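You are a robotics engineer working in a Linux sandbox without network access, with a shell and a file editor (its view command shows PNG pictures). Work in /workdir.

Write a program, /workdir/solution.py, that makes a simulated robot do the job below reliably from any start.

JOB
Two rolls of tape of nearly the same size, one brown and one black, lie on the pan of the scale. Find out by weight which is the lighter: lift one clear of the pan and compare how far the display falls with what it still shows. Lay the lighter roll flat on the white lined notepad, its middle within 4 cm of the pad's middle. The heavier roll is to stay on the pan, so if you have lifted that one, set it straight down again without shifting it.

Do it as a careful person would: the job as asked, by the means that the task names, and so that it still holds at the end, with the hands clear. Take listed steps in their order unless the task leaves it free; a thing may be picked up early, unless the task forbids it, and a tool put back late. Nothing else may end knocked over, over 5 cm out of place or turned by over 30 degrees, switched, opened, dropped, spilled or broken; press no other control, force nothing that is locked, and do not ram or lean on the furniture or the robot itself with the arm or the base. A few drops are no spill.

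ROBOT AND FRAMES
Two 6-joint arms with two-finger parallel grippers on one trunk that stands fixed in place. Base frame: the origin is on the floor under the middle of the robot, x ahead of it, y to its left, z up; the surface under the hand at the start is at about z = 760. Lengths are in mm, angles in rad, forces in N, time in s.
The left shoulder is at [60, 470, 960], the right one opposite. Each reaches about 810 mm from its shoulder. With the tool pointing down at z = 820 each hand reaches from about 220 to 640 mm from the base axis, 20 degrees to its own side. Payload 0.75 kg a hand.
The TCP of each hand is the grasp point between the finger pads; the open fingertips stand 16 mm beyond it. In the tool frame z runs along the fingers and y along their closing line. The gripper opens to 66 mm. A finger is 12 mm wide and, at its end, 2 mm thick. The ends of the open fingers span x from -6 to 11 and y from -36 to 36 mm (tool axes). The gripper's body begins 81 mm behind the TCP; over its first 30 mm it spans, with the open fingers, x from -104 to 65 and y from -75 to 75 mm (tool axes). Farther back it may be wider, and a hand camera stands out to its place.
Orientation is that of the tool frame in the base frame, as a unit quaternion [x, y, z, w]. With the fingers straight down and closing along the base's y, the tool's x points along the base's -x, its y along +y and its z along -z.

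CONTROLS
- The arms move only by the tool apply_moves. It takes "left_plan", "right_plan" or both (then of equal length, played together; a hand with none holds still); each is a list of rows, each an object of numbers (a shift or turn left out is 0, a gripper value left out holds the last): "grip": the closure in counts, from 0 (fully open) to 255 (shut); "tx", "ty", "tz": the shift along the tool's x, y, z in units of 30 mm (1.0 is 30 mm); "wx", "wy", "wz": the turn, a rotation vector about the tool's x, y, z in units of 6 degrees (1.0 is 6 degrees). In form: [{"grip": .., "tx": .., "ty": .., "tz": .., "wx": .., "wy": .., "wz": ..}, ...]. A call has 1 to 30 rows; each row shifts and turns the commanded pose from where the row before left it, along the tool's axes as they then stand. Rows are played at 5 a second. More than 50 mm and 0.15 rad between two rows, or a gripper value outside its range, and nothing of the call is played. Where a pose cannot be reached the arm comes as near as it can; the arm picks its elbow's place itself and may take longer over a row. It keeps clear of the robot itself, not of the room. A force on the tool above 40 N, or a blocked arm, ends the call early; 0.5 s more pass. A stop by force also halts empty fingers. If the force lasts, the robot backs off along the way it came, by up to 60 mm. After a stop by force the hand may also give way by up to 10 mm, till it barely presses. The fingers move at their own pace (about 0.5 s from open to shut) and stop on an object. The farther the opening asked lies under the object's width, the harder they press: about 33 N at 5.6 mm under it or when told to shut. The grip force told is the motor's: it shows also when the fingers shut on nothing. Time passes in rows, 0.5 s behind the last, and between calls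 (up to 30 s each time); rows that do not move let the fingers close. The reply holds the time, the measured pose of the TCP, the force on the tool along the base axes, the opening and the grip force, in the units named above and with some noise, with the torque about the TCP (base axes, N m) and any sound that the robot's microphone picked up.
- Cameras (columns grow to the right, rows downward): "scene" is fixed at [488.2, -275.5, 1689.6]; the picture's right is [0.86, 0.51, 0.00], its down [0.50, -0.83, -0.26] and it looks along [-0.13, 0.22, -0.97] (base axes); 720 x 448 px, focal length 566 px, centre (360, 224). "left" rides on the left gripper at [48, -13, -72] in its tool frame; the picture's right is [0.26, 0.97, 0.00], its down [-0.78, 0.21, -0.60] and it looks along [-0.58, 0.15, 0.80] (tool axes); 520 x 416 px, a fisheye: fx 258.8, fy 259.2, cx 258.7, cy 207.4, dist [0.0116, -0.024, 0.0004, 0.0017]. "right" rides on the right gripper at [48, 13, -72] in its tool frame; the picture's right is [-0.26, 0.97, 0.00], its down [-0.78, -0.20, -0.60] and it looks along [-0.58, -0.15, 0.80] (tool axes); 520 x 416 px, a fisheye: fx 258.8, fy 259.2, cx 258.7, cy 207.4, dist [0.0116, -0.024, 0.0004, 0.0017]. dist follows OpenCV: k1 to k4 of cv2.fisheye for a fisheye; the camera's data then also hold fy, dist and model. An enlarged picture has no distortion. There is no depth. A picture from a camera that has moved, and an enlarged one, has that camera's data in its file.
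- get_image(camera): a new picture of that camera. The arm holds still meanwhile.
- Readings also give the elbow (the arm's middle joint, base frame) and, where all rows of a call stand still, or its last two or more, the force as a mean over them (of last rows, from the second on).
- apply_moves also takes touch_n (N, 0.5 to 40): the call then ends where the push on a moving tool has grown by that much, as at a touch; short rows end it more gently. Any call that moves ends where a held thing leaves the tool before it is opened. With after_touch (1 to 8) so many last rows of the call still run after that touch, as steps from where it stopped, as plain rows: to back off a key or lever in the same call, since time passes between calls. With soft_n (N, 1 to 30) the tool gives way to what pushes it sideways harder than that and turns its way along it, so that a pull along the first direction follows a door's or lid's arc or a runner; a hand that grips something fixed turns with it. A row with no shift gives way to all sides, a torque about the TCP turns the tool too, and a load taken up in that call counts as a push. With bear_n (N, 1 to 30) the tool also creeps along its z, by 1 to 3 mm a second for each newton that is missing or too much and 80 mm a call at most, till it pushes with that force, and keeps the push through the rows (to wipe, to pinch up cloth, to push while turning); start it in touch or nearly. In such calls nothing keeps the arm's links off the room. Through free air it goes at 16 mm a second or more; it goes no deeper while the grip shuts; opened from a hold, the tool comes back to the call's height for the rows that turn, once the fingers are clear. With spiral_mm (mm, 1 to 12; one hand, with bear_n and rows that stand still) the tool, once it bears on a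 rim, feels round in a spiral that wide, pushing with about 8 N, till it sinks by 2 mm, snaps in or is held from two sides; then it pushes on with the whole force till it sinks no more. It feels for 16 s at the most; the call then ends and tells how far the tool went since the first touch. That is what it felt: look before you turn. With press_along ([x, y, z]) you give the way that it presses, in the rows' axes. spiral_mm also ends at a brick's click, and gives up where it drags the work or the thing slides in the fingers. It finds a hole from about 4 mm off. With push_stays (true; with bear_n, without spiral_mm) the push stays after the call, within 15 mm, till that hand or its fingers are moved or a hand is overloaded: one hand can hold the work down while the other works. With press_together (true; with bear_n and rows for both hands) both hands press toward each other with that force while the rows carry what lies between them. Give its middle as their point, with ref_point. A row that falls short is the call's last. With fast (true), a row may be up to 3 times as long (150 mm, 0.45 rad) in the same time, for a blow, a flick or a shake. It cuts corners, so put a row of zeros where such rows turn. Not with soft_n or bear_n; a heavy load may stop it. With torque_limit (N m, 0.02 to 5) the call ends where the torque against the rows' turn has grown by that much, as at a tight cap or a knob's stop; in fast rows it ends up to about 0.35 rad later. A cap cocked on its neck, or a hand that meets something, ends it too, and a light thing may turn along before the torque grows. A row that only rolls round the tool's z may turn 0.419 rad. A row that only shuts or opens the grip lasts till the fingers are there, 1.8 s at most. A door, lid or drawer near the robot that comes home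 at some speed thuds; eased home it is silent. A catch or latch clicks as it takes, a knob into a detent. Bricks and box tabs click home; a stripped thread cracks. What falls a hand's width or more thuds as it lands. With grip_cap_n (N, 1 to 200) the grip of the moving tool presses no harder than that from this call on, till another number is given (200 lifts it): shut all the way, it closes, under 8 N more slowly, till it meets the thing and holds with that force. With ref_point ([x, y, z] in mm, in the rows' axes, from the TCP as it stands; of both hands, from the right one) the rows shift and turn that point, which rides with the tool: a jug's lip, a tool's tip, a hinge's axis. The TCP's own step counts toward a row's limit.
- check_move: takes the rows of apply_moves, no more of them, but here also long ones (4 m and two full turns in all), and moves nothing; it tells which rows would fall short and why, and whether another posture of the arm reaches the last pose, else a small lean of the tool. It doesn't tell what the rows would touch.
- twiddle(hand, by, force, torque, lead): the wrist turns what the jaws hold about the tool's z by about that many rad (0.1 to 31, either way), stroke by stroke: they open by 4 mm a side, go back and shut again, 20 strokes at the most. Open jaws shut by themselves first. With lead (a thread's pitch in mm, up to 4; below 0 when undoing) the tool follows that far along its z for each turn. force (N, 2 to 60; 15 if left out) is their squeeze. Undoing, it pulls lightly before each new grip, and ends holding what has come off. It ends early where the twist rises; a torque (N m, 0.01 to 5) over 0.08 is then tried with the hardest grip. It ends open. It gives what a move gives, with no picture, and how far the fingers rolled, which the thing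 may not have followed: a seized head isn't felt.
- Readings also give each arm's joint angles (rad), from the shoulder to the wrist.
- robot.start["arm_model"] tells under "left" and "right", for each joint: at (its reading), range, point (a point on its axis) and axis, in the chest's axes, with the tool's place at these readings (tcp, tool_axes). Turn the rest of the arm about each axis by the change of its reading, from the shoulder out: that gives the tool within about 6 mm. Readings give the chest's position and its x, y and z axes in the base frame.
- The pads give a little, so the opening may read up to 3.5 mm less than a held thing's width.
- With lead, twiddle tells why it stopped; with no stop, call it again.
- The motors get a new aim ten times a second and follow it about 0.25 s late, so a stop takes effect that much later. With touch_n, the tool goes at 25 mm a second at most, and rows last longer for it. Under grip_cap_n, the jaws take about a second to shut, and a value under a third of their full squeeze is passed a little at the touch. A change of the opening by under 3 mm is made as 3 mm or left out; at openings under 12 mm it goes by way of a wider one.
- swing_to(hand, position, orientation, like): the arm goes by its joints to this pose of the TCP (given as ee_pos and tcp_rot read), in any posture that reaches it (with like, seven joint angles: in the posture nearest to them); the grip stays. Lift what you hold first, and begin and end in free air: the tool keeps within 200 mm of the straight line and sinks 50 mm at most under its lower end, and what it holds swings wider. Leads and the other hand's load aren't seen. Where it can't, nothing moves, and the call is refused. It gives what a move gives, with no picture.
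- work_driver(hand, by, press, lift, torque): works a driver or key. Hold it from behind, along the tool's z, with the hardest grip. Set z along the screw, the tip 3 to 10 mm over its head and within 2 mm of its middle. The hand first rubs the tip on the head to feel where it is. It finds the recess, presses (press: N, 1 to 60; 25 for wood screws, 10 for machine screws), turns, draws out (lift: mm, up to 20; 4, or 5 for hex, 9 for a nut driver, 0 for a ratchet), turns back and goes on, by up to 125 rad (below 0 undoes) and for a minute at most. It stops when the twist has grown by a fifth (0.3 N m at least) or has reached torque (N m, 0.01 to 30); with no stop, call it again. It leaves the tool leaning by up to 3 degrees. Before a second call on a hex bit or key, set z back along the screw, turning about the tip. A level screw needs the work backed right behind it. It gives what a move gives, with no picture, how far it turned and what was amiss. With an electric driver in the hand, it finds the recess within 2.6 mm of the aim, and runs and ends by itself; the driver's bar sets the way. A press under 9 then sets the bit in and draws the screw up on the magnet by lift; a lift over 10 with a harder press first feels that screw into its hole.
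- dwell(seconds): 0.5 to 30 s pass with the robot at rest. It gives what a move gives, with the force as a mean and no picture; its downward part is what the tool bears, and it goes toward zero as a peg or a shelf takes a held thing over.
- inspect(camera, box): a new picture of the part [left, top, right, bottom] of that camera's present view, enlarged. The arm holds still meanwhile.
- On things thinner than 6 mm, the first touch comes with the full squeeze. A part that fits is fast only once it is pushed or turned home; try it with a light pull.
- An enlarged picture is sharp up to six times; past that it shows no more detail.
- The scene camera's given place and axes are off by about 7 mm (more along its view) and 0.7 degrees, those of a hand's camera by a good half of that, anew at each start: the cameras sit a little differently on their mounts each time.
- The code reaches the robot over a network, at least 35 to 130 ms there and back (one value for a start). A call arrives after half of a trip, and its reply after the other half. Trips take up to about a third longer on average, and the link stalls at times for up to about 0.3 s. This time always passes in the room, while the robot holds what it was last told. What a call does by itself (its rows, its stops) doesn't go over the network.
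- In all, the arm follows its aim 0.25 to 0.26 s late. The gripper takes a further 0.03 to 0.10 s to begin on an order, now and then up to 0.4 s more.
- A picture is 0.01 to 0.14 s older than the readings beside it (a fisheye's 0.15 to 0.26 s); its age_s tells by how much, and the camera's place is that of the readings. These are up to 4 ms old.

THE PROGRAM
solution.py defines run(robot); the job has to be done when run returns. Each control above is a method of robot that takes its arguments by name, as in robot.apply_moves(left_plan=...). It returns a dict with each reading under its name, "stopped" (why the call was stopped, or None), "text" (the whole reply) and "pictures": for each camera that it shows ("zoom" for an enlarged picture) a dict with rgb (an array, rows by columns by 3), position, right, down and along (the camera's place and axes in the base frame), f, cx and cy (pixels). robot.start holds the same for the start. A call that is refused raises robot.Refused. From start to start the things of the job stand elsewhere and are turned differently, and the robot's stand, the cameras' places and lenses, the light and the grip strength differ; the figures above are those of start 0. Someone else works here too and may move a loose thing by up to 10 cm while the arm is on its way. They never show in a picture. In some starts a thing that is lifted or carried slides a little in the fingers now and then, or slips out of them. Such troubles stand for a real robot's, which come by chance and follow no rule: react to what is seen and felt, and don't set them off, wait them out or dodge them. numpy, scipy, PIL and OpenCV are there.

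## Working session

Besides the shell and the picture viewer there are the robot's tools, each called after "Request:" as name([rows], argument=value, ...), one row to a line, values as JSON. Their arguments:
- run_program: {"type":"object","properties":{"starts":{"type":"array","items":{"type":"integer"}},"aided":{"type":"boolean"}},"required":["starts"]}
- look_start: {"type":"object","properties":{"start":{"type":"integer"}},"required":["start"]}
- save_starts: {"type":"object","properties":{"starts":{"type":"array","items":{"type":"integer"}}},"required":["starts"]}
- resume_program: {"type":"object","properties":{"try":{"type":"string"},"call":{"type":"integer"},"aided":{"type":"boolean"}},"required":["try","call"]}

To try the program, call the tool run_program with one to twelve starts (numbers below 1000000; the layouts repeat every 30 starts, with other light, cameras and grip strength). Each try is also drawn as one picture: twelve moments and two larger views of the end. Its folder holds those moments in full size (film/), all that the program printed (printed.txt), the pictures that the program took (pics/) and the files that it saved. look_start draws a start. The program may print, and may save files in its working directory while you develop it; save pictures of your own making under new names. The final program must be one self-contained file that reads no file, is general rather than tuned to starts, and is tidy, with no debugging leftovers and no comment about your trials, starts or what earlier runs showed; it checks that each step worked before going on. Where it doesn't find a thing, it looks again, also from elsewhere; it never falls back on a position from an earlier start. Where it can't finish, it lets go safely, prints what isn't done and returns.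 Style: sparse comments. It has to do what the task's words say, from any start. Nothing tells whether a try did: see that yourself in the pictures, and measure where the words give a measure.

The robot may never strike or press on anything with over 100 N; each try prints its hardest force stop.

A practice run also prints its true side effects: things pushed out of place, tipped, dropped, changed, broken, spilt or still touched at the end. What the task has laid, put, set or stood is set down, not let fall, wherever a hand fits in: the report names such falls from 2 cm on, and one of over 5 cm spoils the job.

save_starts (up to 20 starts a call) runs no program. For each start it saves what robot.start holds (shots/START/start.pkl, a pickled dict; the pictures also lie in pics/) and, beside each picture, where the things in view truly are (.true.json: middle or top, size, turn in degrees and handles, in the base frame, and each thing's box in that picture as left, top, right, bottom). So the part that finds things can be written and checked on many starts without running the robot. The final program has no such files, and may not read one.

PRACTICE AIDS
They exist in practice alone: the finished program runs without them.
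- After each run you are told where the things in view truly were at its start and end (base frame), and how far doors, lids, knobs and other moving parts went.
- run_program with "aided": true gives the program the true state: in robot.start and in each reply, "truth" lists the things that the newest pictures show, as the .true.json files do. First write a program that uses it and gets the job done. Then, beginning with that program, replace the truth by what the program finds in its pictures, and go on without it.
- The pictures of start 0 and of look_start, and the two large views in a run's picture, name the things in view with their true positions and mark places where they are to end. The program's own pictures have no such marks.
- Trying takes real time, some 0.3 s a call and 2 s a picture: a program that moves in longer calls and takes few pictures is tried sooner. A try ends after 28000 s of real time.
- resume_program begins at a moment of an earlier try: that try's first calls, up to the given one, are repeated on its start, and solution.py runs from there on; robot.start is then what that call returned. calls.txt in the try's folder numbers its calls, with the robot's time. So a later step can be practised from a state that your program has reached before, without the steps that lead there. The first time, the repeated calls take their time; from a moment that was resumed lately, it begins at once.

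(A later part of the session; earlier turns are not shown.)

Request:
run_program(starts=[1,2,13,23], aided=true)

```text
start 1: the program ran to its end; ended at 57 s after 46 calls; force stops 0; side effects: none; picture: runs/007_start1/film.png
truly, at the start (base frame, mm): brown parcel tape middle [540.0, -326.0, 889.0], turned -90.0 degrees; dispatch pad middle [414.0, -32.0, 764.0], turned -167.0 degrees; parcel scale tare button middle [396.0, -466.0, 824.0], slid to -0.0 (shut 0.0, open 2.0); duct tape middle [540.0, -486.0, 889.0], turned -90.0 degrees; parcel scale middle [540.0, -406.0, 970.0], turned -90.0 degrees; shipping label middle [555.0, 115.0, 761.0], its own corners [[514.0, 52.0, 761.0], [590.0, 48.0, 761.0], [596.0, 178.0, 761.0], [520.0, 182.0, 761.0]], 100% lying open; amber parcel tape middle [368.0, 329.0, 782.0], turned -90.0 degrees
truly, at the end (base frame, mm): brown parcel tape middle [421.0, -11.0, 792.0], turned -68.0 degrees; dispatch pad middle [414.0, -32.0, 764.0], turned -167.0 degrees; parcel scale tare button middle [396.0, -466.0, 824.0], slid to -0.0 (shut 0.0, open 2.0); duct tape middle [540.0, -486.0, 889.0], turned -90.0 degrees; amber parcel tape middle [368.0, 329.0, 782.0], turned -90.0 degrees; parcel scale middle [540.0, -406.0, 970.0], turned -90.0 degrees; black grip box middle [547.0, 367.0, 797.0], turned -93.0 degrees
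truly, parts that move: parcel scale tare button slides from 0 (shut) to 2 (open) mm: -0 at the start, -0 to -0 on the way, -0 at the end; top drawer unit drawer slides from 0 (shut) to 455 (open) mm: 0 at the start, 0 to 0 on the way, 0 at the end; stapler arm turns from 0 (shut) to 9 (open) degrees: -0 at the start, -0 to -0 on the way, -0 at the end
The brown roll weighs 200 g and the black roll 240 g.
The brown roll lies 22 mm from the notepad's middle.

start 2: the program ran to its end; ended at 60 s after 44 calls; force stops 0; side effects: none; picture: runs/007_start2/film.png
truly, at the start (base frame, mm): brown parcel tape middle [490.0, -321.0, 889.0], turned -90.0 degrees; dispatch pad middle [440.0, -38.0, 764.0], turned 79.0 degrees; black divider board middle [472.0, 397.0, 835.0], turned -112.0 degrees; duct tape middle [490.0, -481.0, 889.0], turned -90.0 degrees; parcel scale middle [490.0, -401.0, 970.0], turned -90.0 degrees; parcel scale tare button middle [346.0, -461.0, 824.0], slid to -0.0 (shut 0.0, open 2.0); yellow parcel tape middle [336.0, 434.0, 784.0], turned -90.0 degrees; mat grip pack middle [470.0, 434.0, 776.0], turned -93.0 degrees; white ballpoint pen middle [383.0, 491.0, 766.0], turned -93.0 degrees; mat grip pack middle [471.0, 390.0, 776.0], turned -93.0 degrees; black grip box middle [497.0, 367.0, 797.0], turned -93.0 degrees; mat grip pack middle [461.0, 346.0, 776.0], turned -93.0 degrees; amber parcel tape middle [318.0, 329.0, 782.0], turned -90.0 degrees; white ballpoint pen middle [533.0, 472.0, 766.0], turned -91.0 degrees; mat grip pack middle [469.0, 345.0, 768.0], turned -93.0 degrees; mat grip pack middle [463.0, 301.0, 776.0], turned -93.0 degrees
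truly, at the end (base frame, mm): brown parcel tape middle [439.0, -33.0, 792.0], turned -54.0 degrees; dispatch pad middle [440.0, -38.0, 764.0], turned 79.0 degrees; parcel scale tare button middle [346.0, -461.0, 824.0], slid to -0.0 (shut 0.0, open 2.0); duct tape middle [490.0, -481.0, 889.0], turned -90.0 degrees; yellow parcel tape middle [336.0, 434.0, 784.0], turned -90.0 degrees; white ballpoint pen middle [383.0, 491.0, 766.0], turned -93.0 degrees; black divider board middle [472.0, 397.0, 835.0], turned -112.0 degrees; parcel scale middle [490.0, -401.0, 970.0], turned -90.0 degrees; amber parcel tape middle [318.0, 329.0, 782.0], turned -90.0 degrees; mat grip pack middle [461.0, 346.0, 776.0], turned -93.0 degrees; black grip box middle [497.0, 367.0, 797.0], turned -93.0 degrees; mat grip pack middle [469.0, 345.0, 768.0], turned -93.0 degrees; mat grip pack middle [463.0, 301.0, 776.0], turned -93.0 degrees
truly, parts that move: parcel scale tare button slides from 0 (shut) to 2 (open) mm: -0 at the start, -0 to -0 on the way, -0 at the end; stapler arm turns from 0 (shut) to 9 (open) degrees: -0 at the start, -0 to -0 on the way, -0 at the end
The brown roll weighs 200 g and the black roll 240 g.
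The brown roll lies 6 mm from the notepad's middle.

start 13: the program ran to its end; ended at 131 s after 87 calls; force stops 0; side effects: none; picture: runs/007_start13/film.png
truly, at the start (base frame, mm): brown parcel tape middle [440.0, -69.0, 889.0], turned -90.0 degrees; dispatch pad middle [310.0, 141.0, 764.0], turned -90.0 degrees; black divider board middle [422.0, 397.0, 835.0], turned -112.0 degrees; mat grip pack middle [413.0, 301.0, 776.0], turned -93.0 degrees; duct tape middle [440.0, -229.0, 889.0], turned -90.0 degrees; mat grip pack middle [409.0, 301.0, 768.0], turned -93.0 degrees; parcel scale tare button middle [296.0, -209.0, 824.0], slid to -0.0 (shut 0.0, open 2.0); amber parcel tape middle [268.0, 329.0, 782.0], turned -90.0 degrees; mat grip pack middle [411.0, 346.0, 776.0], turned -93.0 degrees; parcel scale middle [440.0, -149.0, 970.0], turned -90.0 degrees; mat grip pack middle [419.0, 345.0, 768.0], turned -93.0 degrees; black grip box middle [447.0, 367.0, 797.0], turned -93.0 degrees; shipping label middle [455.0, 115.0, 761.0], its own corners [[414.0, 52.0, 761.0], [490.0, 48.0, 761.0], [496.0, 178.0, 761.0], [420.0, 182.0, 761.0]], 100% lying open; mat grip pack middle [421.0, 390.0, 776.0], turned -93.0 degrees; mat grip pack middle [417.0, 390.0, 768.0], turned -93.0 degrees; orange crayon marker middle [509.0, 356.0, 774.0], turned 177.0 degrees
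truly, at the end (base frame, mm): brown parcel tape middle [312.0, 142.0, 792.0], turned -41.0 degrees; dispatch pad middle [310.0, 141.0, 764.0], turned -90.0 degrees; shipping label middle [455.0, 115.0, 761.0], its own corners [[414.0, 52.0, 761.0], [490.0, 48.0, 761.0], [496.0, 178.0, 761.0], [420.0, 182.0, 761.0]], 100% lying open; label E 318 42 backing middle [455.0, 115.0, 760.0], its own corners [[414.0, 52.0, 760.0], [490.0, 48.0, 760.0], [496.0, 178.0, 760.0], [420.0, 182.0, 760.0]], 100% lying open; mat grip pack middle [413.0, 301.0, 776.0], turned -93.0 degrees; mat grip pack middle [409.0, 301.0, 768.0], turned -93.0 degrees; amber parcel tape middle [268.0, 329.0, 782.0], turned -90.0 degrees; mat grip pack middle [411.0, 346.0, 776.0], turned -93.0 degrees; mat grip pack middle [419.0, 345.0, 768.0], turned -93.0 degrees; black grip box middle [447.0, 367.0, 797.0], turned -93.0 degrees; black divider board middle [422.0, 397.0, 835.0], turned -112.0 degrees; mat grip pack middle [421.0, 390.0, 776.0], turned -93.0 degrees; orange crayon marker middle [509.0, 356.0, 774.0], turned 177.0 degrees; yellow parcel tape middle [286.0, 434.0, 784.0], turned -90.0 degrees; mat grip pack middle [420.0, 434.0, 776.0], turned -93.0 degrees; white ballpoint pen middle [333.0, 491.0, 766.0], turned -93.0 degrees
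truly, parts that move: parcel scale tare button slides from 0 (shut) to 2 (open) mm: -0 at the start, -0 to -0 on the way, -0 at the end
The brown roll weighs 200 g and the black roll 240 g.
The brown roll lies 61 mm from the notepad's middle.
Not done: the notepad was not found.

start 23: the program ran to its end; ended at 66 s after 53 calls; force stops 0; side effects: none; picture: runs/007_start23/film.png
truly, at the start (base frame, mm): brown parcel tape middle [540.0, -76.0, 889.0], turned -90.0 degrees; dispatch pad middle [410.0, 134.0, 764.0], turned -90.0 degrees; amber parcel tape middle [368.0, 329.0, 782.0], turned -90.0 degrees; shipping label middle [555.0, 115.0, 761.0], its own corners [[514.0, 52.0, 761.0], [590.0, 48.0, 761.0], [596.0, 178.0, 761.0], [520.0, 182.0, 761.0]], 100% lying open; parcel scale tare button middle [396.0, -216.0, 824.0], slid to -0.0 (shut 0.0, open 2.0); mat grip pack middle [513.0, 301.0, 776.0], turned -93.0 degrees; parcel scale middle [540.0, -156.0, 970.0], turned -90.0 degrees; mat grip pack middle [511.0, 346.0, 776.0], turned -93.0 degrees; yellow parcel tape middle [386.0, 434.0, 784.0], turned -90.0 degrees; black divider board middle [522.0, 397.0, 835.0], turned -112.0 degrees
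truly, at the end (base frame, mm): brown parcel tape middle [532.0, -75.0, 889.0], turned -100.0 degrees; dispatch pad middle [410.0, 134.0, 764.0], turned -90.0 degrees; parcel scale middle [540.0, -156.0, 970.0], turned -90.0 degrees; duct tape middle [540.0, -236.0, 889.0], turned -90.0 degrees; parcel scale tare button middle [396.0, -216.0, 824.0], slid to -0.0 (shut 0.0, open 2.0); shipping label middle [555.0, 115.0, 761.0], its own corners [[514.0, 52.0, 761.0], [590.0, 48.0, 761.0], [596.0, 178.0, 761.0], [520.0, 182.0, 761.0]], 100% lying open; yellow parcel tape middle [386.0, 434.0, 784.0], turned -90.0 degrees; white ballpoint pen middle [433.0, 491.0, 766.0], turned -93.0 degrees; black divider board middle [522.0, 397.0, 835.0], turned -112.0 degrees; amber parcel tape middle [368.0, 329.0, 782.0], turned -90.0 degrees; mat grip pack middle [513.0, 301.0, 776.0], turned -93.0 degrees; mat grip pack middle [520.0, 434.0, 776.0], turned -93.0 degrees; mat grip pack middle [521.0, 390.0, 776.0], turned -93.0 degrees; used dark mailer middle [801.0, 189.0, 765.0], its own corners [[635.0, 90.0, 763.0], [960.0, 50.0, 760.0], [950.0, 285.0, 769.0], [660.0, 360.0, 761.0]], 100% lying open; mat grip pack middle [511.0, 346.0, 776.0], turned -93.0 degrees; mat grip pack middle [519.0, 345.0, 768.0], turned -93.0 degrees
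truly, parts that move: parcel scale tare button slides from 0 (shut) to 2 (open) mm: -0 at the start, -0 to -0 on the way, -0 at the end; top drawer unit drawer slides from 0 (shut) to 455 (open) mm: 0 at the start, 0 to 0 on the way, 0 at the end
The brown roll weighs 200 g and the black roll 240 g.
Not done: the notepad was not found.
```

```bash
cd /workdir; cut -c1-230 runs/007_start13/log.txt
```

```text
survey [] 
search_roll ['brown'] 
  find_roll fixed brown (array([434.4, -64.3, 910.8]), 0.79, array([0.1, 0.2]))
  find_roll fixed brown None
search_roll ['black'] 
  find_roll fixed black (array([ 435.4, -223.3,  909.2]), 0.68, array([-0. ,  0.1]))
  find_roll fixed black None
search_pad [] 
  find_pad fixed  (array([304.5, 144.1, 760.7]), np.float64(0.96), array([-0.,  0.]))
weigh [] 
grams [] 
watch_display [0] 
  t5.7 l to [ 270.   196.2 1220. ] err [-4.5  3.2  4.2] [-0.8 -0.9 -0. ] F [5.4, -8.0, 10.5] w 66.1 0.1 bro[440, -69, 889]0 duc[440, -229, 889]0 dis[310, 141, 764]0
  read_grams fixed  440
  read_grams fixed  440
grams -> 440
pick ['brown'] bro[440, -69, 889]0 duc[440, -229, 889]0 dis[310, 141, 764]0
approach ['brown'] bro[440, -69, 889]0 duc[440, -229, 889]0 dis[310, 141, 764]0
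  MOVED mat grip pack [413.0, 301.0, 776.0] [409.0, 301.0, 768.0]
  t11.8 r to [ 366.6  -69.8 1014.8] err [-2.   0.4  2.7] [ 0.4 -0.   0.2] F [10.5, 16.9, 2.7] w 50.2 0.1 bro[440, -69, 889]0 duc[440, -229, 889]0 dis[310, 141, 764]0
  find_roll hand brown (array([445.5, -61.8, 908. ]), 0.79, array([ 0.8, -1.6]))
  MOVED mat grip pack [409.0, 301.0, 768.0] [413.0, 301.0, 776.0]
  MOVED mat grip pack [413.0, 301.0, 776.0] [409.0, 301.0, 768.0]
  MOVED mat grip pack [409.0, 301.0, 768.0] [411.0, 346.0, 776.0]
  MOVED mat grip pack [411.0, 346.0, 776.0] [419.0, 345.0, 768.0]
  t13.5 r to [408.5 -32.  944.8] err [-0.7  0.5  1.2] [ 0.  -0.2  0. ] F [-10.2, -12.8, 0.1] w 50.2 0.0 bro[440, -69, 889]0 duc[440, -229, 889]0 dis[310, 141, 764]0
  find_roll hand brown (array([441.9, -62.6, 903.7]), 0.85, array([-0.6,  0.9]))
approach -> (Grip(name='brown', side=1, lean=np.float64(0.4014257279586958)), np.float64(0.8254275140517499))
  MOVED mat grip pack [419.0, 345.0, 768.0] [413.0, 301.0, 776.0]
  MOVED mat grip pack [413.0, 301.0, 776.0] [409.0, 301.0, 768.0]
  MOVED mat grip pack [409.0, 301.0, 768.0] [411.0, 346.0, 776.0]
  MOVED mat grip pack [411.0, 346.0, 776.0] [419.0, 345.0, 768.0]
  t17.1 r to [408.6 -30.8 887.9] err [ 1.6 -0.7 -2.3] [-0.1  0.3 -0.3] F [0.8, 1.8, 5.3] w 50.2 0.0 bro[440, -69, 889]0 duc[440, -229, 889]0 dis[310, 141, 764]0
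  MOVED mat grip pack [419.0, 345.0, 768.0] [413.0, 301.0, 776.0]
  MOVED mat grip pack [413.0, 301.0, 776.0] [409.0, 301.0, 768.0]
  MOVED mat grip pack [409.0, 301.0, 768.0] [411.0, 346.0, 776.0]
  MOVED mat grip pack [411.0, 346.0, 776.0] [419.0, 345.0, 768.0]
  MOVED mat grip pack [419.0, 345.0, 768.0] [413.0, 301.0, 776.0]
  MOVED mat grip pack [413.0, 301.0, 776.0] [409.0, 301.0, 768.0]
  MOVED mat grip pack [409.0, 301.0, 768.0] [411.0, 346.0, 776.0]
  MOVED mat grip pack [411.0, 346.0, 776.0] [419.0, 345.0, 768.0]
  t19.8 r to [410.7 -31.6 915.8] err [-0.2  0.1 -4.7] [-0.3  0.5 -0.1] F [1.3, 1.3, -11.9] w 16.3 33.5 bro[441, -66, 916]8 duc[440, -229, 889]0 dis[310, 141, 764]0
pick -> True
grams [] bro[441, -66, 916]8 duc[440, -229, 889]0 dis[310, 141, 764]0
  MOVED mat grip pack [419.0, 345.0, 768.0] [413.0, 301.0, 776.0]
  MOVED mat grip pack [413.0, 301.0, 776.0] [409.0, 301.0, 768.0]
  MOVED mat grip pack [409.0, 301.0, 768.0] [411.0, 346.0, 776.0]
  MOVED mat grip pack [411.0, 346.0, 776.0] [419.0, 345.0, 768.0]
  read_grams fixed  240
  MOVED mat grip pack [419.0, 345.0, 768.0] [413.0, 301.0, 776.0]
  MOVED mat grip pack [413.0, 301.0, 776.0] [409.0, 301.0, 768.0]
  MOVED mat grip pack [409.0, 301.0, 768.0] [411.0, 346.0, 776.0]
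  MOVED mat grip pack [411.0, 346.0, 776.0] [419.0, 345.0, 768.0]
  read_grams fixed  240
grams -> 240
  MOVED mat grip pack [419.0, 345.0, 768.0] [413.0, 301.0, 776.0]
  MOVED mat grip pack [413.0, 301.0, 776.0] [409.0, 301.0, 768.0]
  MOVED mat grip pack [409.0, 301.0, 768.0] [411.0, 346.0, 776.0]
  MOVED mat grip pack [411.0, 346.0, 776.0] [419.0, 345.0, 768.0]
  t23.5 r to [410.7 -31.  922.7] err [ 0.2 -0.5 -0.5]  F [0.9, 2.2, -10.6] w 16.3 33.6 bro[441, -66, 927]8 duc[440, -229, 889]0 dis[310, 141, 764]0
grams [] bro[441, -66, 927]8 duc[440, -229, 889]0 dis[310, 141, 764]0
  MOVED mat grip pack [419.0, 345.0, 768.0] [413.0, 301.0, 776.0]
  MOVED mat grip pack [413.0, 301.0, 776.0] [409.0, 301.0, 768.0]
  MOVED mat grip pack [409.0, 301.0, 768.0] [411.0, 346.0, 776.0]
  MOVED mat grip pack [411.0, 346.0, 776.0] [419.0, 345.0, 768.0]
  read_grams fixed  240
  MOVED mat grip pack [419.0, 345.0, 768.0] [413.0, 301.0, 776.0]
  MOVED mat grip pack [413.0, 301.0, 776.0] [409.0, 301.0, 768.0]
  MOVED mat grip pack [409.0, 301.0, 768.0] [411.0, 346.0, 776.0]
  MOVED mat grip pack [411.0, 346.0, 776.0] [419.0, 345.0, 768.0]
  read_grams fixed  240
grams -> 240
weigh -> brown
deliver ['brown'] bro[442, -66, 929]9 duc[440, -229, 889]0 dis[310, 141, 764]0
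  MOVED mat grip pack [419.0, 345.0, 768.0] [413.0, 301.0, 776.0]
  MOVED mat grip pack [413.0, 301.0, 776.0] [409.0, 301.0, 768.0]
  MOVED mat grip pack [409.0, 301.0, 768.0] [411.0, 346.0, 776.0]
  MOVED mat grip pack [411.0, 346.0, 776.0] [419.0, 345.0, 768.0]
  t29.4 l to [ 280.2  560.  1070.1] err [-0.7 -2.1 -8.2] [-1.6  0.2 -0.4] F [0.0, -0.2, 5.8] w 66.1 0.1 bro[442, -65, 931]9 duc[440, -229, 889]0 dis[310, 141, 764]0
search_pad [] bro[442, -65, 931]9 duc[440, -229, 889]0 dis[310, 141, 764]0
  find_pad fixed  (array([304.5, 144.1, 760.7]), np.float64(0.97), array([-0.,  0.]))
carry [] bro[442, -65, 931]9 duc[440, -229, 889]0 dis[310, 141, 764]0
  MOVED mat grip pack [419.0, 345.0, 768.0] [413.0, 301.0, 776.0]
  MOVED mat grip pack [413.0, 301.0, 776.0] [409.0, 301.0, 768.0]
  MOVED mat grip pack [409.0, 301.0, 768.0] [411.0, 346.0, 776.0]
  MOVED mat grip pack [411.0, 346.0, 776.0] [419.0, 345.0, 768.0]
  t33.7 r to [258.4 145.5 925.6] err [ 2.4 -0.3  1.7] [-0.1 -0.2 -0.4] F [-10.0, -29.6, -6.4] w 16.3 33.1 bro[306, 139, 933]9 duc[440, -229, 889]0 dis[310, 141, 764]0
set_down [] bro[306, 139, 933]9 duc[440, -229, 889]0 dis[310, 141, 764]0
  MOVED mat grip pack [419.0, 345.0, 768.0] [409.0, 301.0, 768.0]
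  MOVED mat grip pack [409.0, 301.0, 768.0] [413.0, 301.0, 776.0]
  MOVED mat grip pack [413.0, 301.0, 776.0] [411.0, 346.0, 776.0]
  MOVED mat grip pack [411.0, 346.0, 776.0] [419.0, 345.0, 768.0]
  t36.3 r to [258.4 145.5 820. ] err [-1.  -1.1 -2.2] [-0.3  0.1 -0.1] F [0.5, 1.5, 3.2] w 16.3 33.1 bro[302, 138, 823]9 duc[440, -229, 889]0 dis[310, 141, 764]0
  MOVED mat grip pack [419.0, 345.0, 768.0] [409.0, 301.0, 768.0]
  MOVED mat grip pack [409.0, 301.0, 768.0] [413.0, 301.0, 776.0]
  MOVED mat grip pack [413.0, 301.0, 776.0] [411.0, 346.0, 776.0]
  MOVED mat grip pack [411.0, 346.0, 776.0] [419.0, 345.0, 768.0]
  t37.3 r to [258.4 145.5 816. ] err [-0.7 -1.  -3.9] [-0.2 -0.   0.2] F [-2.3, -7.8, 3.0] w 16.3 33.0 bro[303, 139, 818]9 duc[440, -229, 889]0 dis[310, 141, 764]0
  MOVED mat grip pack [419.0, 345.0, 768.0] [409.0, 301.0, 768.0]
  MOVED mat grip pack [409.0, 301.0, 768.0] [413.0, 301.0, 776.0]
  MOVED mat grip pack [413.0, 301.0, 776.0] [411.0, 346.0, 776.0]
  MOVED mat grip pack [411.0, 346.0, 776.0] [419.0, 345.0, 768.0]
  t38.2 r to [258.4 145.5 812. ] err [-0.6  1.7  0.6] [ 0.2  0.3 -0.1] F [-8.3, -25.8, 1.3] w 16.3 32.9 bro[303, 141, 818]9 duc[440, -229, 889]0 dis[310, 141, 764]0
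  MOVED mat grip pack [419.0, 345.0, 768.0] [409.0, 301.0, 768.0]
  MOVED mat grip pack [409.0, 301.0, 768.0] [413.0, 301.0, 776.0]
  MOVED mat grip pack [413.0, 301.0, 776.0] [411.0, 346.0, 776.0]
  MOVED mat grip pack [411.0, 346.0, 776.0] [419.0, 345.0, 768.0]
  t39.2 r to [258.4 145.5 808. ] err [-0.  -1.9 -3.4] [-0.4 -0.2  0. ] F [4.5, 7.2, 3.1] w 16.3 33.7 bro[303, 137, 811]9 duc[440, -229, 889]0 dis[310, 141, 764]0
  MOVED mat grip pack [419.0, 345.0, 768.0] [409.0, 301.0, 768.0]
  MOVED mat grip pack [409.0, 301.0, 768.0] [413.0, 301.0, 776.0]
  MOVED mat grip pack [413.0, 301.0, 776.0] [411.0, 346.0, 776.0]
  MOVED mat grip pack [411.0, 346.0, 776.0] [419.0, 345.0, 768.0]
  t40.2 r to [258.4 145.5 804. ] err [-0.   1.1  2.5] [ 0.2 -0.2  0.3] F [-8.4, -22.9, 0.9] w 16.3 32.8 bro[303, 141, 812]9 duc[440, -229, 889]0 dis[310, 141, 764]0
  MOVED mat grip pack [419.0, 345.0, 768.0] [409.0, 301.0, 768.0]
  MOVED mat grip pack [409.0, 301.0, 768.0] [413.0, 301.0, 776.0]
  MOVED mat grip pack [413.0, 301.0, 776.0] [411.0, 346.0, 776.0]
  MOVED mat grip pack [411.0, 346.0, 776.0] [419.0, 345.0, 768.0]
  t41.1 r to [258.4 145.5 800. ] err [-1.1 -2.2 -3.7] [-0.5  0.2 -0. ] F [-4.7, -10.1, 3.2] w 16.3 32.3 bro[302, 137, 802]9 duc[440, -229, 889]0 dis[310, 141, 764]0
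  MOVED mat grip pack [419.0, 345.0, 768.0] [409.0, 301.0, 768.0]
  MOVED mat grip pack [409.0, 301.0, 768.0] [413.0, 301.0, 776.0]
  MOVED mat grip pack [413.0, 301.0, 776.0] [411.0, 346.0, 776.0]
  MOVED mat grip pack [411.0, 346.0, 776.0] [419.0, 345.0, 768.0]
  t42.1 r to [258.4 145.5 796. ] err [-0.2  0.5  2. ] [0.1 0.1 0.5] F [-9.8, -22.3, 2.0] w 16.3 32.2 bro[303, 140, 804]9 duc[440, -229, 889]0 dis[310, 141, 764]0
  MOVED mat grip pack [419.0, 345.0, 768.0] [409.0, 301.0, 768.0]
  MOVED mat grip pack [409.0, 301.0, 768.0] [413.0, 301.0, 776.0]
  MOVED mat grip pack [413.0, 301.0, 776.0] [411.0, 346.0, 776.0]
  MOVED mat grip pack [411.0, 346.0, 776.0] [419.0, 345.0, 768.0]
  t43.1 r to [258.4 145.5 792. ] err [0.8 0.2 2.5] [ 0.3 -0.1 -0.3] F [3.3, 7.4, 7.9] w 16.3 33.0 bro[304, 139, 800]9 duc[440, -229, 889]0 dis[310, 141, 764]0
  MOVED mat grip pack [419.0, 345.0, 768.0] [409.0, 301.0, 768.0]
  MOVED mat grip pack [409.0, 301.0, 768.0] [413.0, 301.0, 776.0]
  MOVED mat grip pack [413.0, 301.0, 776.0] [411.0, 346.0, 776.0]
  MOVED mat grip pack [411.0, 346.0, 776.0] [419.0, 345.0, 768.0]
  t44.0 r to [258.4 145.5 788. ] err [2.2 3.1 6.5] [ 0.9 -0.7  0. ] F [-9.2, -23.0, 6.8] w 16.3 32.6 bro[306, 142, 801]10 duc[440, -229, 889]0 dis[310, 141, 764]0
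let_go [] bro[306, 142, 801]10 duc[440, -229, 889]0 dis[310, 141, 764]0
  MOVED mat grip pack [419.0, 345.0, 768.0] [409.0, 301.0, 768.0]
  MOVED mat grip pack [409.0, 301.0, 768.0] [413.0, 301.0, 776.0]
  MOVED mat grip pack [413.0, 301.0, 776.0] [411.0, 346.0, 776.0]
  MOVED mat grip pack [411.0, 346.0, 776.0] [419.0, 345.0, 768.0]
  MOVED mat grip pack [419.0, 345.0, 768.0] [413.0, 301.0, 776.0]
  MOVED mat grip pack [413.0, 301.0, 776.0] [409.0, 301.0, 768.0]
  MOVED mat grip pack [409.0, 301.0, 768.0] [411.0, 346.0, 776.0]
  MOVED mat grip pack [411.0, 346.0, 776.0] [419.0, 345.0, 768.0]
  t47.6 r to [260.3 149.  871.4] err [-0.2  0.  -3.2]  F [0.2, 1.0, -8.7] w 50.5 0.1 bro[313, 141, 792]0 duc[440, -229, 889]0 dis[310, 141, 764]0
  MOVED mat grip pack [419.0, 345.0, 768.0] [413.0, 301.0, 776.0]
  MOVED mat grip pack [413.0, 301.0, 776.0] [409.0, 301.0, 768.0]
  MOVED mat grip pack [409.0, 301.0, 768.0] [411.0, 346.0, 776.0]
  MOVED mat grip pack [411.0, 346.0, 776.0] [419.0, 345.0, 768.0]
  t49.6 r to [ 243.9   98.7 1000. ] err [-1.3 -5.1  1.7]  F [6.9, 23.1, 1.8] w 50.5 0.0 bro[313, 141, 792]0 duc[440, -229, 889]0 dis[310, 141, 764]0
  MOVED mat grip pack [419.0, 345.0, 768.0] [411.0, 346.0, 776.0]
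  MOVED mat grip pack [411.0, 346.0, 776.0] [419.0, 345.0, 768.0]
  MOVED mat grip pack [419.0, 345.0, 768.0] [413.0, 301.0, 776.0]
  MOVED mat grip pack [413.0, 301.0, 776.0] [409.0, 301.0, 768.0]
  t54.3 r to [ 280.  -560.  1070.1] err [ 1.4  3.1 -1.6] [ 1.8 -0.6  0.2] F [-6.9, 5.4, -7.4] w 50.5 0.0 bro[313, 141, 792]0 duc[440, -229, 889]0 dis[310, 141, 764]0
search_roll ['brown'] bro[313, 141, 792]0 duc[440, -229, 889]0 dis[310, 141, 764]0
  find_roll fixed brown None
  find_roll fixed brown (array([307.9, 144.1, 812.9]), 0.95, array([ 0., -0.]))
search_pad [] bro[313, 141, 792]0 duc[440, -229, 889]0 dis[310, 141, 764]0
  find_pad fixed  None
  find_pad fixed  None
  MOVED mat grip pack [409.0, 301.0, 768.0] [413.0, 301.0, 776.0]
  MOVED mat grip pack [413.0, 301.0, 776.0] [411.0, 346.0, 776.0]
  MOVED mat grip pack [411.0, 346.0, 776.0] [409.0, 301.0, 768.0]
  MOVED mat grip pack [409.0, 301.0, 768.0] [419.0, 345.0, 768.0]
  t59.1 l to [ 196.6  288.1 1040. ] err [1.1 0.3 0.8] [ 0.2 -1.1  0.4] F [-4.2, 7.4, -4.3] w 66.1 0.0 bro[313, 141, 792]0 duc[440, -229, 889]0 dis[310, 141, 764]0
  find_pad hand  None
  MOVED mat grip pack [419.0, 345.0, 768.0] [421.0, 390.0, 776.0]
  MOVED mat grip pack [421.0, 390.0, 776.0] [411.0, 346.0, 776.0]
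  MOVED mat grip pack [411.0, 346.0, 776.0] [419.0, 345.0, 768.0]
  MOVED mat grip pack [419.0, 345.0, 768.0] [413.0, 301.0, 776.0]
  MOVED mat grip pack [413.0, 301.0, 776.0] [409.0, 301.0, 768.0]
  t62.6 l to [ 280.2  560.  1070.1] err [ 0.2  2.6 -3.8] [-1.4  0.1 -0.8] F [-6.7, -4.0, -5.6] w 66.1 0.1 bro[313, 141, 792]0 duc[440, -229, 889]0 dis[310, 141, 764]0
  MOVED mat grip pack [409.0, 301.0, 768.0] [421.0, 390.0, 776.0]
  MOVED mat grip pack [421.0, 390.0, 776.0] [411.0, 346.0, 776.0]
  MOVED mat grip pack [411.0, 346.0, 776.0] [419.0, 345.0, 768.0]
  MOVED mat grip pack [419.0, 345.0, 768.0] [413.0, 301.0, 776.0]
  MOVED mat grip pack [413.0, 301.0, 776.0] [409.0, 301.0, 768.0]
  t66.6 r to [ 238.   -23.1 1040. ] err [-8.8  1.3  3.6] [0.6 0.2 0.7] F [-5.1, -16.2, -7.0] w 50.5 0.1 bro[313, 141, 792]0 duc[440, -229, 889]0 dis[310, 141, 764]0
  find_pad hand  None
  MOVED mat grip pack [409.0, 301.0, 768.0] [420.0, 434.0, 776.0]
  MOVED mat grip pack [420.0, 434.0, 776.0] [421.0, 390.0, 776.0]
  MOVED mat grip pack [421.0, 390.0, 776.0] [411.0, 346.0, 776.0]
  MOVED mat grip pack [411.0, 346.0, 776.0] [419.0, 345.0, 768.0]
  MOVED mat grip pack [419.0, 345.0, 768.0] [413.0, 301.0, 776.0]
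  MOVED mat grip pack [413.0, 301.0, 776.0] [409.0, 301.0, 768.0]
  t71.2 r to [ 280.  -560.  1070.1] err [ 1.8  4.9 -0.4] [ 1.7 -0.2  0.6] F [-6.9, 5.0, -5.5] w 50.5 0.1 bro[313, 141, 792]0 duc[440, -229, 889]0 dis[310, 141, 764]0
  MOVED mat grip pack [409.0, 301.0, 768.0] [420.0, 434.0, 776.0]
  MOVED mat grip pack [420.0, 434.0, 776.0] [421.0, 390.0, 776.0]
  MOVED mat grip pack [421.0, 390.0, 776.0] [411.0, 346.0, 776.0]
  MOVED mat grip pack [411.0, 346.0, 776.0] [419.0, 345.0, 768.0]
  MOVED mat grip pack [419.0, 345.0, 768.0] [413.0, 301.0, 776.0]
  MOVED mat grip pack [413.0, 301.0, 776.0] [409.0, 301.0, 768.0]
  t73.1 r to [ 285.  -371.9 1040. ] err [6.4 0.3 3.2] [ 0.4 -1.1 -0.6] F [-8.6, -4.2, -5.7] w 50.5 0.2 bro[313, 141, 792]0 duc[440, -229, 889]0 dis[310, 141, 764]0
  find_pad hand  None
  MOVED mat grip pack [409.0, 301.0, 768.0] [420.0, 434.0, 776.0]
  MOVED mat grip pack [420.0, 434.0, 776.0] [421.0, 390.0, 776.0]
  MOVED mat grip pack [421.0, 390.0, 776.0] [411.0, 346.0, 776.0]
  MOVED mat grip pack [411.0, 346.0, 776.0] [419.0, 345.0, 768.0]
  MOVED mat grip pack [419.0, 345.0, 768.0] [413.0, 301.0, 776.0]
  MOVED mat grip pack [413.0, 301.0, 776.0] [409.0, 301.0, 768.0]
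  t75.7 r to [ 280.  -560.  1070.1] err [ 1.   1.9 -2.4] [1.  0.6 0.7] F [-5.6, 5.3, -8.1] w 50.5 0.0 bro[313, 141, 792]0 duc[440, -229, 889]0 dis[310, 141, 764]0
  MOVED mat grip pack [409.0, 301.0, 768.0] [413.0, 301.0, 776.0]
  MOVED mat grip pack [413.0, 301.0, 776.0] [409.0, 301.0, 768.0]
  MOVED mat grip pack [409.0, 301.0, 768.0] [411.0, 346.0, 776.0]
  MOVED mat grip pack [411.0, 346.0, 776.0] [419.0, 345.0, 768.0]
  MOVED mat grip pack [419.0, 345.0, 768.0] [421.0, 390.0, 776.0]
  MOVED mat grip pack [421.0, 390.0, 776.0] [420.0, 434.0, 776.0]
  t79.0 l to [ 335.1  138.5 1040. ] err [-11.3  -6.7  -1.2] [ 0.6 -0.3 -1.2] F [-8.2, 9.9, -6.2] w 66.1 0.0 bro[313, 141, 792]0 duc[440, -229, 889]0 dis[310, 141, 764]0
  find_pad hand  None
  MOVED mat grip pack [420.0, 434.0, 776.0] [416.0, 435.0, 768.0]
  MOVED mat grip pack [416.0, 435.0, 768.0] [421.0, 390.0, 776.0]
  MOVED mat grip pack [421.0, 390.0, 776.0] [417.0, 390.0, 768.0]
  MOVED mat grip pack [417.0, 390.0, 768.0] [411.0, 346.0, 776.0]
  MOVED mat grip pack [411.0, 346.0, 776.0] [419.0, 345.0, 768.0]
  MOVED mat grip pack [419.0, 345.0, 768.0] [413.0, 301.0, 776.0]
  MOVED mat grip pack [413.0, 301.0, 776.0] [409.0, 301.0, 768.0]
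  t83.0 l to [ 280.2  560.  1070.1] err [ 2.  -0.3  1.7] [-0.9 -0.1 -0.5] F [-6.5, -3.8, -8.4] w 66.1 0.1 bro[313, 141, 792]0 duc[440, -229, 889]0 dis[310, 141, 764]0
  MOVED mat grip pack [409.0, 301.0, 768.0] [420.0, 434.0, 776.0]
  MOVED mat grip pack [420.0, 434.0, 776.0] [416.0, 435.0, 768.0]
  MOVED mat grip pack [416.0, 435.0, 768.0] [421.0, 390.0, 776.0]
  MOVED mat grip pack [421.0, 390.0, 776.0] [417.0, 390.0, 768.0]
  MOVED mat grip pack [417.0, 390.0, 768.0] [411.0, 346.0, 776.0]
  MOVED mat grip pack [411.0, 346.0, 776.0] [419.0, 345.0, 768.0]
  t86.3 r to [ 335.1 -138.5 1040. ] err [-4.4  1.5  1.1] [-0.2 -0.4 -0. ] F [-7.6, -11.4, -6.5] w 50.5 0.1 bro[313, 141, 792]0 duc[440, -229, 889]0 dis[310, 141, 764]0
  find_pad hand  (array([251.2, 166.1, 774. ]), np.float64(0.76), array([ 1. , -0.3]))
pick ['brown'] bro[313, 141, 792]0 duc[440, -229, 889]0 dis[310, 141, 764]0
approach ['brown'] bro[313, 141, 792]0 duc[440, -229, 889]0 dis[310, 141, 764]0
  MOVED mat grip pack [419.0, 345.0, 768.0] [413.0, 301.0, 776.0]
  MOVED mat grip pack [413.0, 301.0, 776.0] [409.0, 301.0, 768.0]
  MOVED mat grip pack [409.0, 301.0, 768.0] [411.0, 346.0, 776.0]
  MOVED mat grip pack [411.0, 346.0, 776.0] [419.0, 345.0, 768.0]
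  MOVED mat grip pack [419.0, 345.0, 768.0] [416.0, 435.0, 768.0]
  MOVED mat grip pack [416.0, 435.0, 768.0] [421.0, 390.0, 776.0]
  t90.0 r to [ 352.3   92.6 1000. ] err [-1.1  0.8 -2.9] [-0.7 -0.2  0.5] F [-13.5, -21.2, -5.9] w 50.5 0.1 bro[313, 141, 792]0 duc[440, -229, 889]0 dis[310, 141, 764]0
  MOVED mat grip pack [421.0, 390.0, 776.0] [413.0, 301.0, 776.0]
  MOVED mat grip pack [413.0, 301.0, 776.0] [409.0, 301.0, 768.0]
  MOVED mat grip pack [409.0, 301.0, 768.0] [411.0, 346.0, 776.0]
  MOVED mat grip pack [411.0, 346.0, 776.0] [419.0, 345.0, 768.0]
  MOVED mat grip pack [419.0, 345.0, 768.0] [421.0, 390.0, 776.0]
  t91.4 r to [352.3  92.6 916.9] err [-0.6  1.9 -3.4] [-0.3  0.5  0.4] F [1.0, 2.1, 5.4] w 50.5 0.1 bro[313, 141, 792]0 duc[440, -229, 889]0 dis[310, 141, 764]0
  find_roll hand brown (array([309.1, 143. , 801.1]), 0.84, array([-0.7,  0.6]))
  MOVED mat grip pack [421.0, 390.0, 776.0] [413.0, 301.0, 776.0]
  MOVED mat grip pack [413.0, 301.0, 776.0] [409.0, 301.0, 768.0]
  MOVED mat grip pack [409.0, 301.0, 768.0] [411.0, 346.0, 776.0]
  MOVED mat grip pack [411.0, 346.0, 776.0] [419.0, 345.0, 768.0]
  MOVED mat grip pack [419.0, 345.0, 768.0] [421.0, 390.0, 776.0]
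  MOVED mat grip pack [421.0, 390.0, 776.0] [417.0, 390.0, 768.0]
  t93.2 r to [356.5 142.9 840.3] err [-1.2 -1.1  1.1] [-0.4 -0.1  0.2] F [-14.9, -25.6, 1.3] w 50.5 0.0 bro[313, 141, 792]0 duc[440, -229, 889]0 dis[310, 141, 764]0
  find_roll hand brown (array([310.7, 146.2, 811. ]), 0.79, array([-0.2, -0.2]))
  MOVED mat grip pack [417.0, 390.0, 768.0] [413.0, 301.0, 776.0]
  MOVED mat grip pack [413.0, 301.0, 776.0] [409.0, 301.0, 768.0]
  MOVED mat grip pack [409.0, 301.0, 768.0] [411.0, 346.0, 776.0]
  MOVED mat grip pack [411.0, 346.0, 776.0] [419.0, 345.0, 768.0]
  MOVED mat grip pack [419.0, 345.0, 768.0] [421.0, 390.0, 776.0]
  MOVED mat grip pack [421.0, 390.0, 776.0] [417.0, 390.0, 768.0]
  MOVED mat grip pack [417.0, 390.0, 768.0] [416.0, 435.0, 768.0]
  t94.6 r to [356.8 144.7 850.2] err [-0.9  0.6 -1.6] [-0.4  0.2 -0.1] F [-9.6, -16.0, 1.6] w 50.5 0.1 bro[313, 141, 792]0 duc[440, -229, 889]0 dis[310, 141, 764]0
  find_roll hand brown (array([310.1, 144.9, 812.5]), 0.78, array([-0.,  0.]))
approach -> (Grip(name='brown', side=-1, lean=np.float64(0.5759586531581288)), np.float64(1.5362253277562041))
  MOVED mat grip pack [416.0, 435.0, 768.0] [409.0, 301.0, 768.0]
  MOVED mat grip pack [409.0, 301.0, 768.0] [413.0, 301.0, 776.0]
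  MOVED mat grip pack [413.0, 301.0, 776.0] [411.0, 346.0, 776.0]
  MOVED mat grip pack [411.0, 346.0, 776.0] [419.0, 345.0, 768.0]
  MOVED mat grip pack [419.0, 345.0, 768.0] [417.0, 390.0, 768.0]
  MOVED mat grip pack [417.0, 390.0, 768.0] [421.0, 390.0, 776.0]
  MOVED mat grip pack [421.0, 390.0, 776.0] [416.0, 435.0, 768.0]
  t97.7 r to [356.2 143.3 796.4] err [-1.5  0.2 -2.8] [-0.4  0.   0.1] F [2.8, 5.5, 6.3] w 50.5 0.1 bro[313, 141, 792]0 duc[440, -229, 889]0 dis[310, 141, 764]0
  MOVED mat grip pack [416.0, 435.0, 768.0] [409.0, 301.0, 768.0]
  MOVED mat grip pack [409.0, 301.0, 768.0] [413.0, 301.0, 776.0]
  MOVED mat grip pack [413.0, 301.0, 776.0] [411.0, 346.0, 776.0]
  MOVED mat grip pack [411.0, 346.0, 776.0] [419.0, 345.0, 768.0]
  MOVED mat grip pack [419.0, 345.0, 768.0] [417.0, 390.0, 768.0]
  MOVED mat grip pack [417.0, 390.0, 768.0] [421.0, 390.0, 776.0]
  MOVED mat grip pack [421.0, 390.0, 776.0] [416.0, 435.0, 768.0]
  MOVED mat grip pack [416.0, 435.0, 768.0] [413.0, 301.0, 776.0]
  MOVED mat grip pack [413.0, 301.0, 776.0] [409.0, 301.0, 768.0]
  MOVED mat grip pack [409.0, 301.0, 768.0] [411.0, 346.0, 776.0]
  MOVED mat grip pack [411.0, 346.0, 776.0] [419.0, 345.0, 768.0]
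  MOVED mat grip pack [419.0, 345.0, 768.0] [421.0, 390.0, 776.0]
  MOVED mat grip pack [421.0, 390.0, 776.0] [417.0, 390.0, 768.0]
  MOVED mat grip pack [417.0, 390.0, 768.0] [416.0, 435.0, 768.0]
  t100.8 r to [354.5 144.8 823.8] err [  0.1  -3.  -13.3] [-1.   0.3 -0. ] F [1.0, 0.9, -10.9] w 19.4 33.0 bro[311, 137, 808]6 duc[440, -229, 889]0 dis[310, 141, 764]0
pick -> True
search_pad [] bro[311, 137, 808]6 duc[440, -229, 889]0 dis[310, 141, 764]0
  find_pad fixed  None
  find_pad fixed  None
  MOVED mat grip pack [416.0, 435.0, 768.0] [413.0, 301.0, 776.0]
  MOVED mat grip pack [413.0, 301.0, 776.0] [409.0, 301.0, 768.0]
  MOVED mat grip pack [409.0, 301.0, 768.0] [411.0, 346.0, 776.0]
  MOVED mat grip pack [411.0, 346.0, 776.0] [419.0, 345.0, 768.0]
  MOVED mat grip pack [419.0, 345.0, 768.0] [421.0, 390.0, 776.0]
  MOVED mat grip pack [421.0, 390.0, 776.0] [417.0, 390.0, 768.0]
  MOVED mat grip pack [417.0, 390.0, 768.0] [416.0, 435.0, 768.0]
  t105.1 l to [ 155.6  314.8 1040. ] err [ 2.3 -0.7  2.1] [ 0.  -1.3 -0.1] F [-2.6, 7.3, -5.7] w 66.1 0.1 bro[312, 138, 812]6 duc[440, -229, 889]0 dis[310, 141, 764]0
  find_pad hand  None
  MOVED mat grip pack [416.0, 435.0, 768.0] [413.0, 301.0, 776.0]
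  MOVED mat grip pack [413.0, 301.0, 776.0] [409.0, 301.0, 768.0]
  MOVED mat grip pack [409.0, 301.0, 768.0] [411.0, 346.0, 776.0]
  MOVED mat grip pack [411.0, 346.0, 776.0] [419.0, 345.0, 768.0]
  t108.9 l to [ 280.2  560.  1070.1] err [ 2.4 -3.2 -1.5] [-1.3 -0.1  0.1] F [-7.7, -4.6, -6.0] w 66.1 0.0 bro[312, 138, 814]6 duc[440, -229, 889]0 dis[310, 141, 764]0
  MOVED mat grip pack [419.0, 345.0, 768.0] [413.0, 301.0, 776.0]
  MOVED mat grip pack [413.0, 301.0, 776.0] [409.0, 301.0, 768.0]
  MOVED mat grip pack [409.0, 301.0, 768.0] [411.0, 346.0, 776.0]
  MOVED mat grip pack [411.0, 346.0, 776.0] [419.0, 345.0, 768.0]
  t112.2 l to [ 335.1  138.5 1040. ] err [-4.  -2.4  1.3] [ 0.5 -0.2  0.4] F [-8.3, 10.5, -6.4] w 66.1 0.0 bro[312, 139, 816]6 duc[440, -229, 889]0 dis[310, 141, 764]0
  find_pad hand  None
  MOVED mat grip pack [419.0, 345.0, 768.0] [413.0, 301.0, 776.0]
  MOVED mat grip pack [413.0, 301.0, 776.0] [409.0, 301.0, 768.0]
  MOVED mat grip pack [409.0, 301.0, 768.0] [411.0, 346.0, 776.0]
  MOVED mat grip pack [411.0, 346.0, 776.0] [419.0, 345.0, 768.0]
  MOVED mat grip pack [419.0, 345.0, 768.0] [421.0, 390.0, 776.0]
  MOVED mat grip pack [421.0, 390.0, 776.0] [417.0, 390.0, 768.0]
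  MOVED mat grip pack [417.0, 390.0, 768.0] [416.0, 435.0, 768.0]
  t116.1 l to [ 280.2  560.  1070.1] err [-0.4 -2.4 -3.4] [-1.1  0.1 -0.7] F [-5.5, -3.7, -8.2] w 66.1 0.2 bro[312, 139, 817]6 duc[440, -229, 889]0 dis[310, 141, 764]0
  MOVED mat grip pack [416.0, 435.0, 768.0] [413.0, 301.0, 776.0]
  MOVED mat grip pack [413.0, 301.0, 776.0] [409.0, 301.0, 768.0]
  MOVED mat grip pack [409.0, 301.0, 768.0] [411.0, 346.0, 776.0]
  MOVED mat grip pack [411.0, 346.0, 776.0] [419.0, 345.0, 768.0]
  MOVED mat grip pack [419.0, 345.0, 768.0] [421.0, 390.0, 776.0]
  MOVED mat grip pack [421.0, 390.0, 776.0] [417.0, 390.0, 768.0]
  MOVED mat grip pack [417.0, 390.0, 768.0] [416.0, 435.0, 768.0]
  t118.5 l to [ 302.   302.5 1040. ] err [-0.  -1.4  6.4] [-0.1 -0.8  0.7] F [-7.8, 6.5, -4.5] w 66.1 0.0 bro[312, 140, 818]6 duc[440, -229, 889]0 dis[310, 141, 764]0
  find_pad hand  None
  MOVED mat grip pack [416.0, 435.0, 768.0] [413.0, 301.0, 776.0]
  MOVED mat grip pack [413.0, 301.0, 776.0] [409.0, 301.0, 768.0]
  MOVED mat grip pack [409.0, 301.0, 768.0] [411.0, 346.0, 776.0]
  MOVED mat grip pack [411.0, 346.0, 776.0] [419.0, 345.0, 768.0]
  MOVED mat grip pack [419.0, 345.0, 768.0] [421.0, 390.0, 776.0]
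  t121.4 l to [ 280.2  560.  1070.1] err [-1.3  0.6 -4.7] [-0.9  0.9 -0.3] F [-6.6, -4.2, -7.0] w 66.1 0.0 bro[312, 140, 819]6 duc[440, -229, 889]0 dis[310, 141, 764]0
put_back [] bro[312, 140, 819]6 duc[440, -229, 889]0 dis[310, 141, 764]0
set_down [] bro[312, 140, 819]6 duc[440, -229, 889]0 dis[310, 141, 764]0
  MOVED mat grip pack [421.0, 390.0, 776.0] [413.0, 301.0, 776.0]
  MOVED mat grip pack [413.0, 301.0, 776.0] [409.0, 301.0, 768.0]
  MOVED mat grip pack [409.0, 301.0, 768.0] [411.0, 346.0, 776.0]
  MOVED mat grip pack [411.0, 346.0, 776.0] [419.0, 345.0, 768.0]
  MOVED mat grip pack [419.0, 345.0, 768.0] [421.0, 390.0, 776.0]
  t122.3 r to [354.5 144.8 813.8] err [ 0.9 -0.7 -0.7] [-0.4 -0.4  0.3] F [2.5, 3.8, 3.9] w 19.4 33.2 bro[312, 139, 810]6 duc[440, -229, 889]0 dis[310, 141, 764]0
  MOVED mat grip pack [421.0, 390.0, 776.0] [413.0, 301.0, 776.0]
  MOVED mat grip pack [413.0, 301.0, 776.0] [409.0, 301.0, 768.0]
  MOVED mat grip pack [409.0, 301.0, 768.0] [411.0, 346.0, 776.0]
  MOVED mat grip pack [411.0, 346.0, 776.0] [419.0, 345.0, 768.0]
  MOVED mat grip pack [419.0, 345.0, 768.0] [421.0, 390.0, 776.0]
  t123.3 r to [354.5 144.8 809.8] err [-0.9 -1.9 -3.1] [-0.2  0.1  0. ] F [3.5, 6.4, 2.9] w 19.4 33.1 bro[310, 138, 804]6 duc[440, -229, 889]0 dis[310, 141, 764]0
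  MOVED mat grip pack [421.0, 390.0, 776.0] [413.0, 301.0, 776.0]
  MOVED mat grip pack [413.0, 301.0, 776.0] [409.0, 301.0, 768.0]
  MOVED mat grip pack [409.0, 301.0, 768.0] [411.0, 346.0, 776.0]
  MOVED mat grip pack [411.0, 346.0, 776.0] [419.0, 345.0, 768.0]
  MOVED mat grip pack [419.0, 345.0, 768.0] [421.0, 390.0, 776.0]
  t124.3 r to [354.5 144.8 805.8] err [0.4 0.8 2.2] [ 0.2 -0.  -0.3] F [-8.0, -13.7, 2.8] w 19.4 32.9 bro[311, 141, 805]7 duc[440, -229, 889]0 dis[310, 141, 764]0
  MOVED mat grip pack [421.0, 390.0, 776.0] [413.0, 301.0, 776.0]
  MOVED mat grip pack [413.0, 301.0, 776.0] [409.0, 301.0, 768.0]
  MOVED mat grip pack [409.0, 301.0, 768.0] [411.0, 346.0, 776.0]
  MOVED mat grip pack [411.0, 346.0, 776.0] [419.0, 345.0, 768.0]
  MOVED mat grip pack [419.0, 345.0, 768.0] [421.0, 390.0, 776.0]
  t125.3 r to [354.5 144.8 801.8] err [1.8 3.  4.5] [ 0.8 -0.5 -0. ] F [2.2, 4.7, 3.3] w 19.4 32.6 bro[313, 143, 803]8 duc[440, -229, 889]0 dis[310, 141, 764]0
  MOVED mat grip pack [421.0, 390.0, 776.0] [413.0, 301.0, 776.0]
  MOVED mat grip pack [413.0, 301.0, 776.0] [409.0, 301.0, 768.0]
  MOVED mat grip pack [409.0, 301.0, 768.0] [411.0, 346.0, 776.0]
  MOVED mat grip pack [411.0, 346.0, 776.0] [419.0, 345.0, 768.0]
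  MOVED mat grip pack [419.0, 345.0, 768.0] [421.0, 390.0, 776.0]
  t126.5 r to [354.5 144.8 797.8] err [1.5 0.9 2.6] [ 0.7  0.4 -0.8] F [14.7, 21.9, 7.0] w 19.4 32.7 bro[313, 142, 798]7 duc[440, -229, 889]0 dis[310, 141, 764]0
  MOVED mat grip pack [421.0, 390.0, 776.0] [413.0, 301.0, 776.0]
  MOVED mat grip pack [413.0, 301.0, 776.0] [409.0, 301.0, 768.0]
  MOVED mat grip pack [409.0, 301.0, 768.0] [411.0, 346.0, 776.0]
  MOVED mat grip pack [411.0, 346.0, 776.0] [419.0, 345.0, 768.0]
  MOVED mat grip pack [419.0, 345.0, 768.0] [421.0, 390.0, 776.0]
  t127.4 r to [354.5 144.8 793.8] err [0.5 1.  6.8] [ 0.6  0.1 -0.2] F [-13.9, -23.6, 6.6] w 19.4 33.0 bro[312, 141, 798]7 duc[440, -229, 889]0 dis[310, 141, 764]0
let_go [] bro[312, 141, 798]7 duc[440, -229, 889]0 dis[310, 141, 764]0
  MOVED mat grip pack [421.0, 390.0, 776.0] [413.0, 301.0, 776.0]
  MOVED mat grip pack [413.0, 301.0, 776.0] [409.0, 301.0, 768.0]
  MOVED mat grip pack [409.0, 301.0, 768.0] [411.0, 346.0, 776.0]
  MOVED mat grip pack [411.0, 346.0, 776.0] [419.0, 345.0, 768.0]
  MOVED mat grip pack [419.0, 345.0, 768.0] [421.0, 390.0, 776.0]
  MOVED mat grip pack [421.0, 390.0, 776.0] [413.0, 301.0, 776.0]
  MOVED mat grip pack [413.0, 301.0, 776.0] [409.0, 301.0, 768.0]
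  MOVED mat grip pack [409.0, 301.0, 768.0] [411.0, 346.0, 776.0]
  MOVED mat grip pack [411.0, 346.0, 776.0] [419.0, 345.0, 768.0]
  MOVED mat grip pack [419.0, 345.0, 768.0] [421.0, 390.0, 776.0]
  t131.0 r to [354.9 145.9 875.7] err [ 0.5  1.3 -0.9]  F [2.2, 3.9, -8.7] w 49.4 0.1 bro[312, 142, 792]0 duc[440, -229, 889]0 dis[310, 141, 764]0
```

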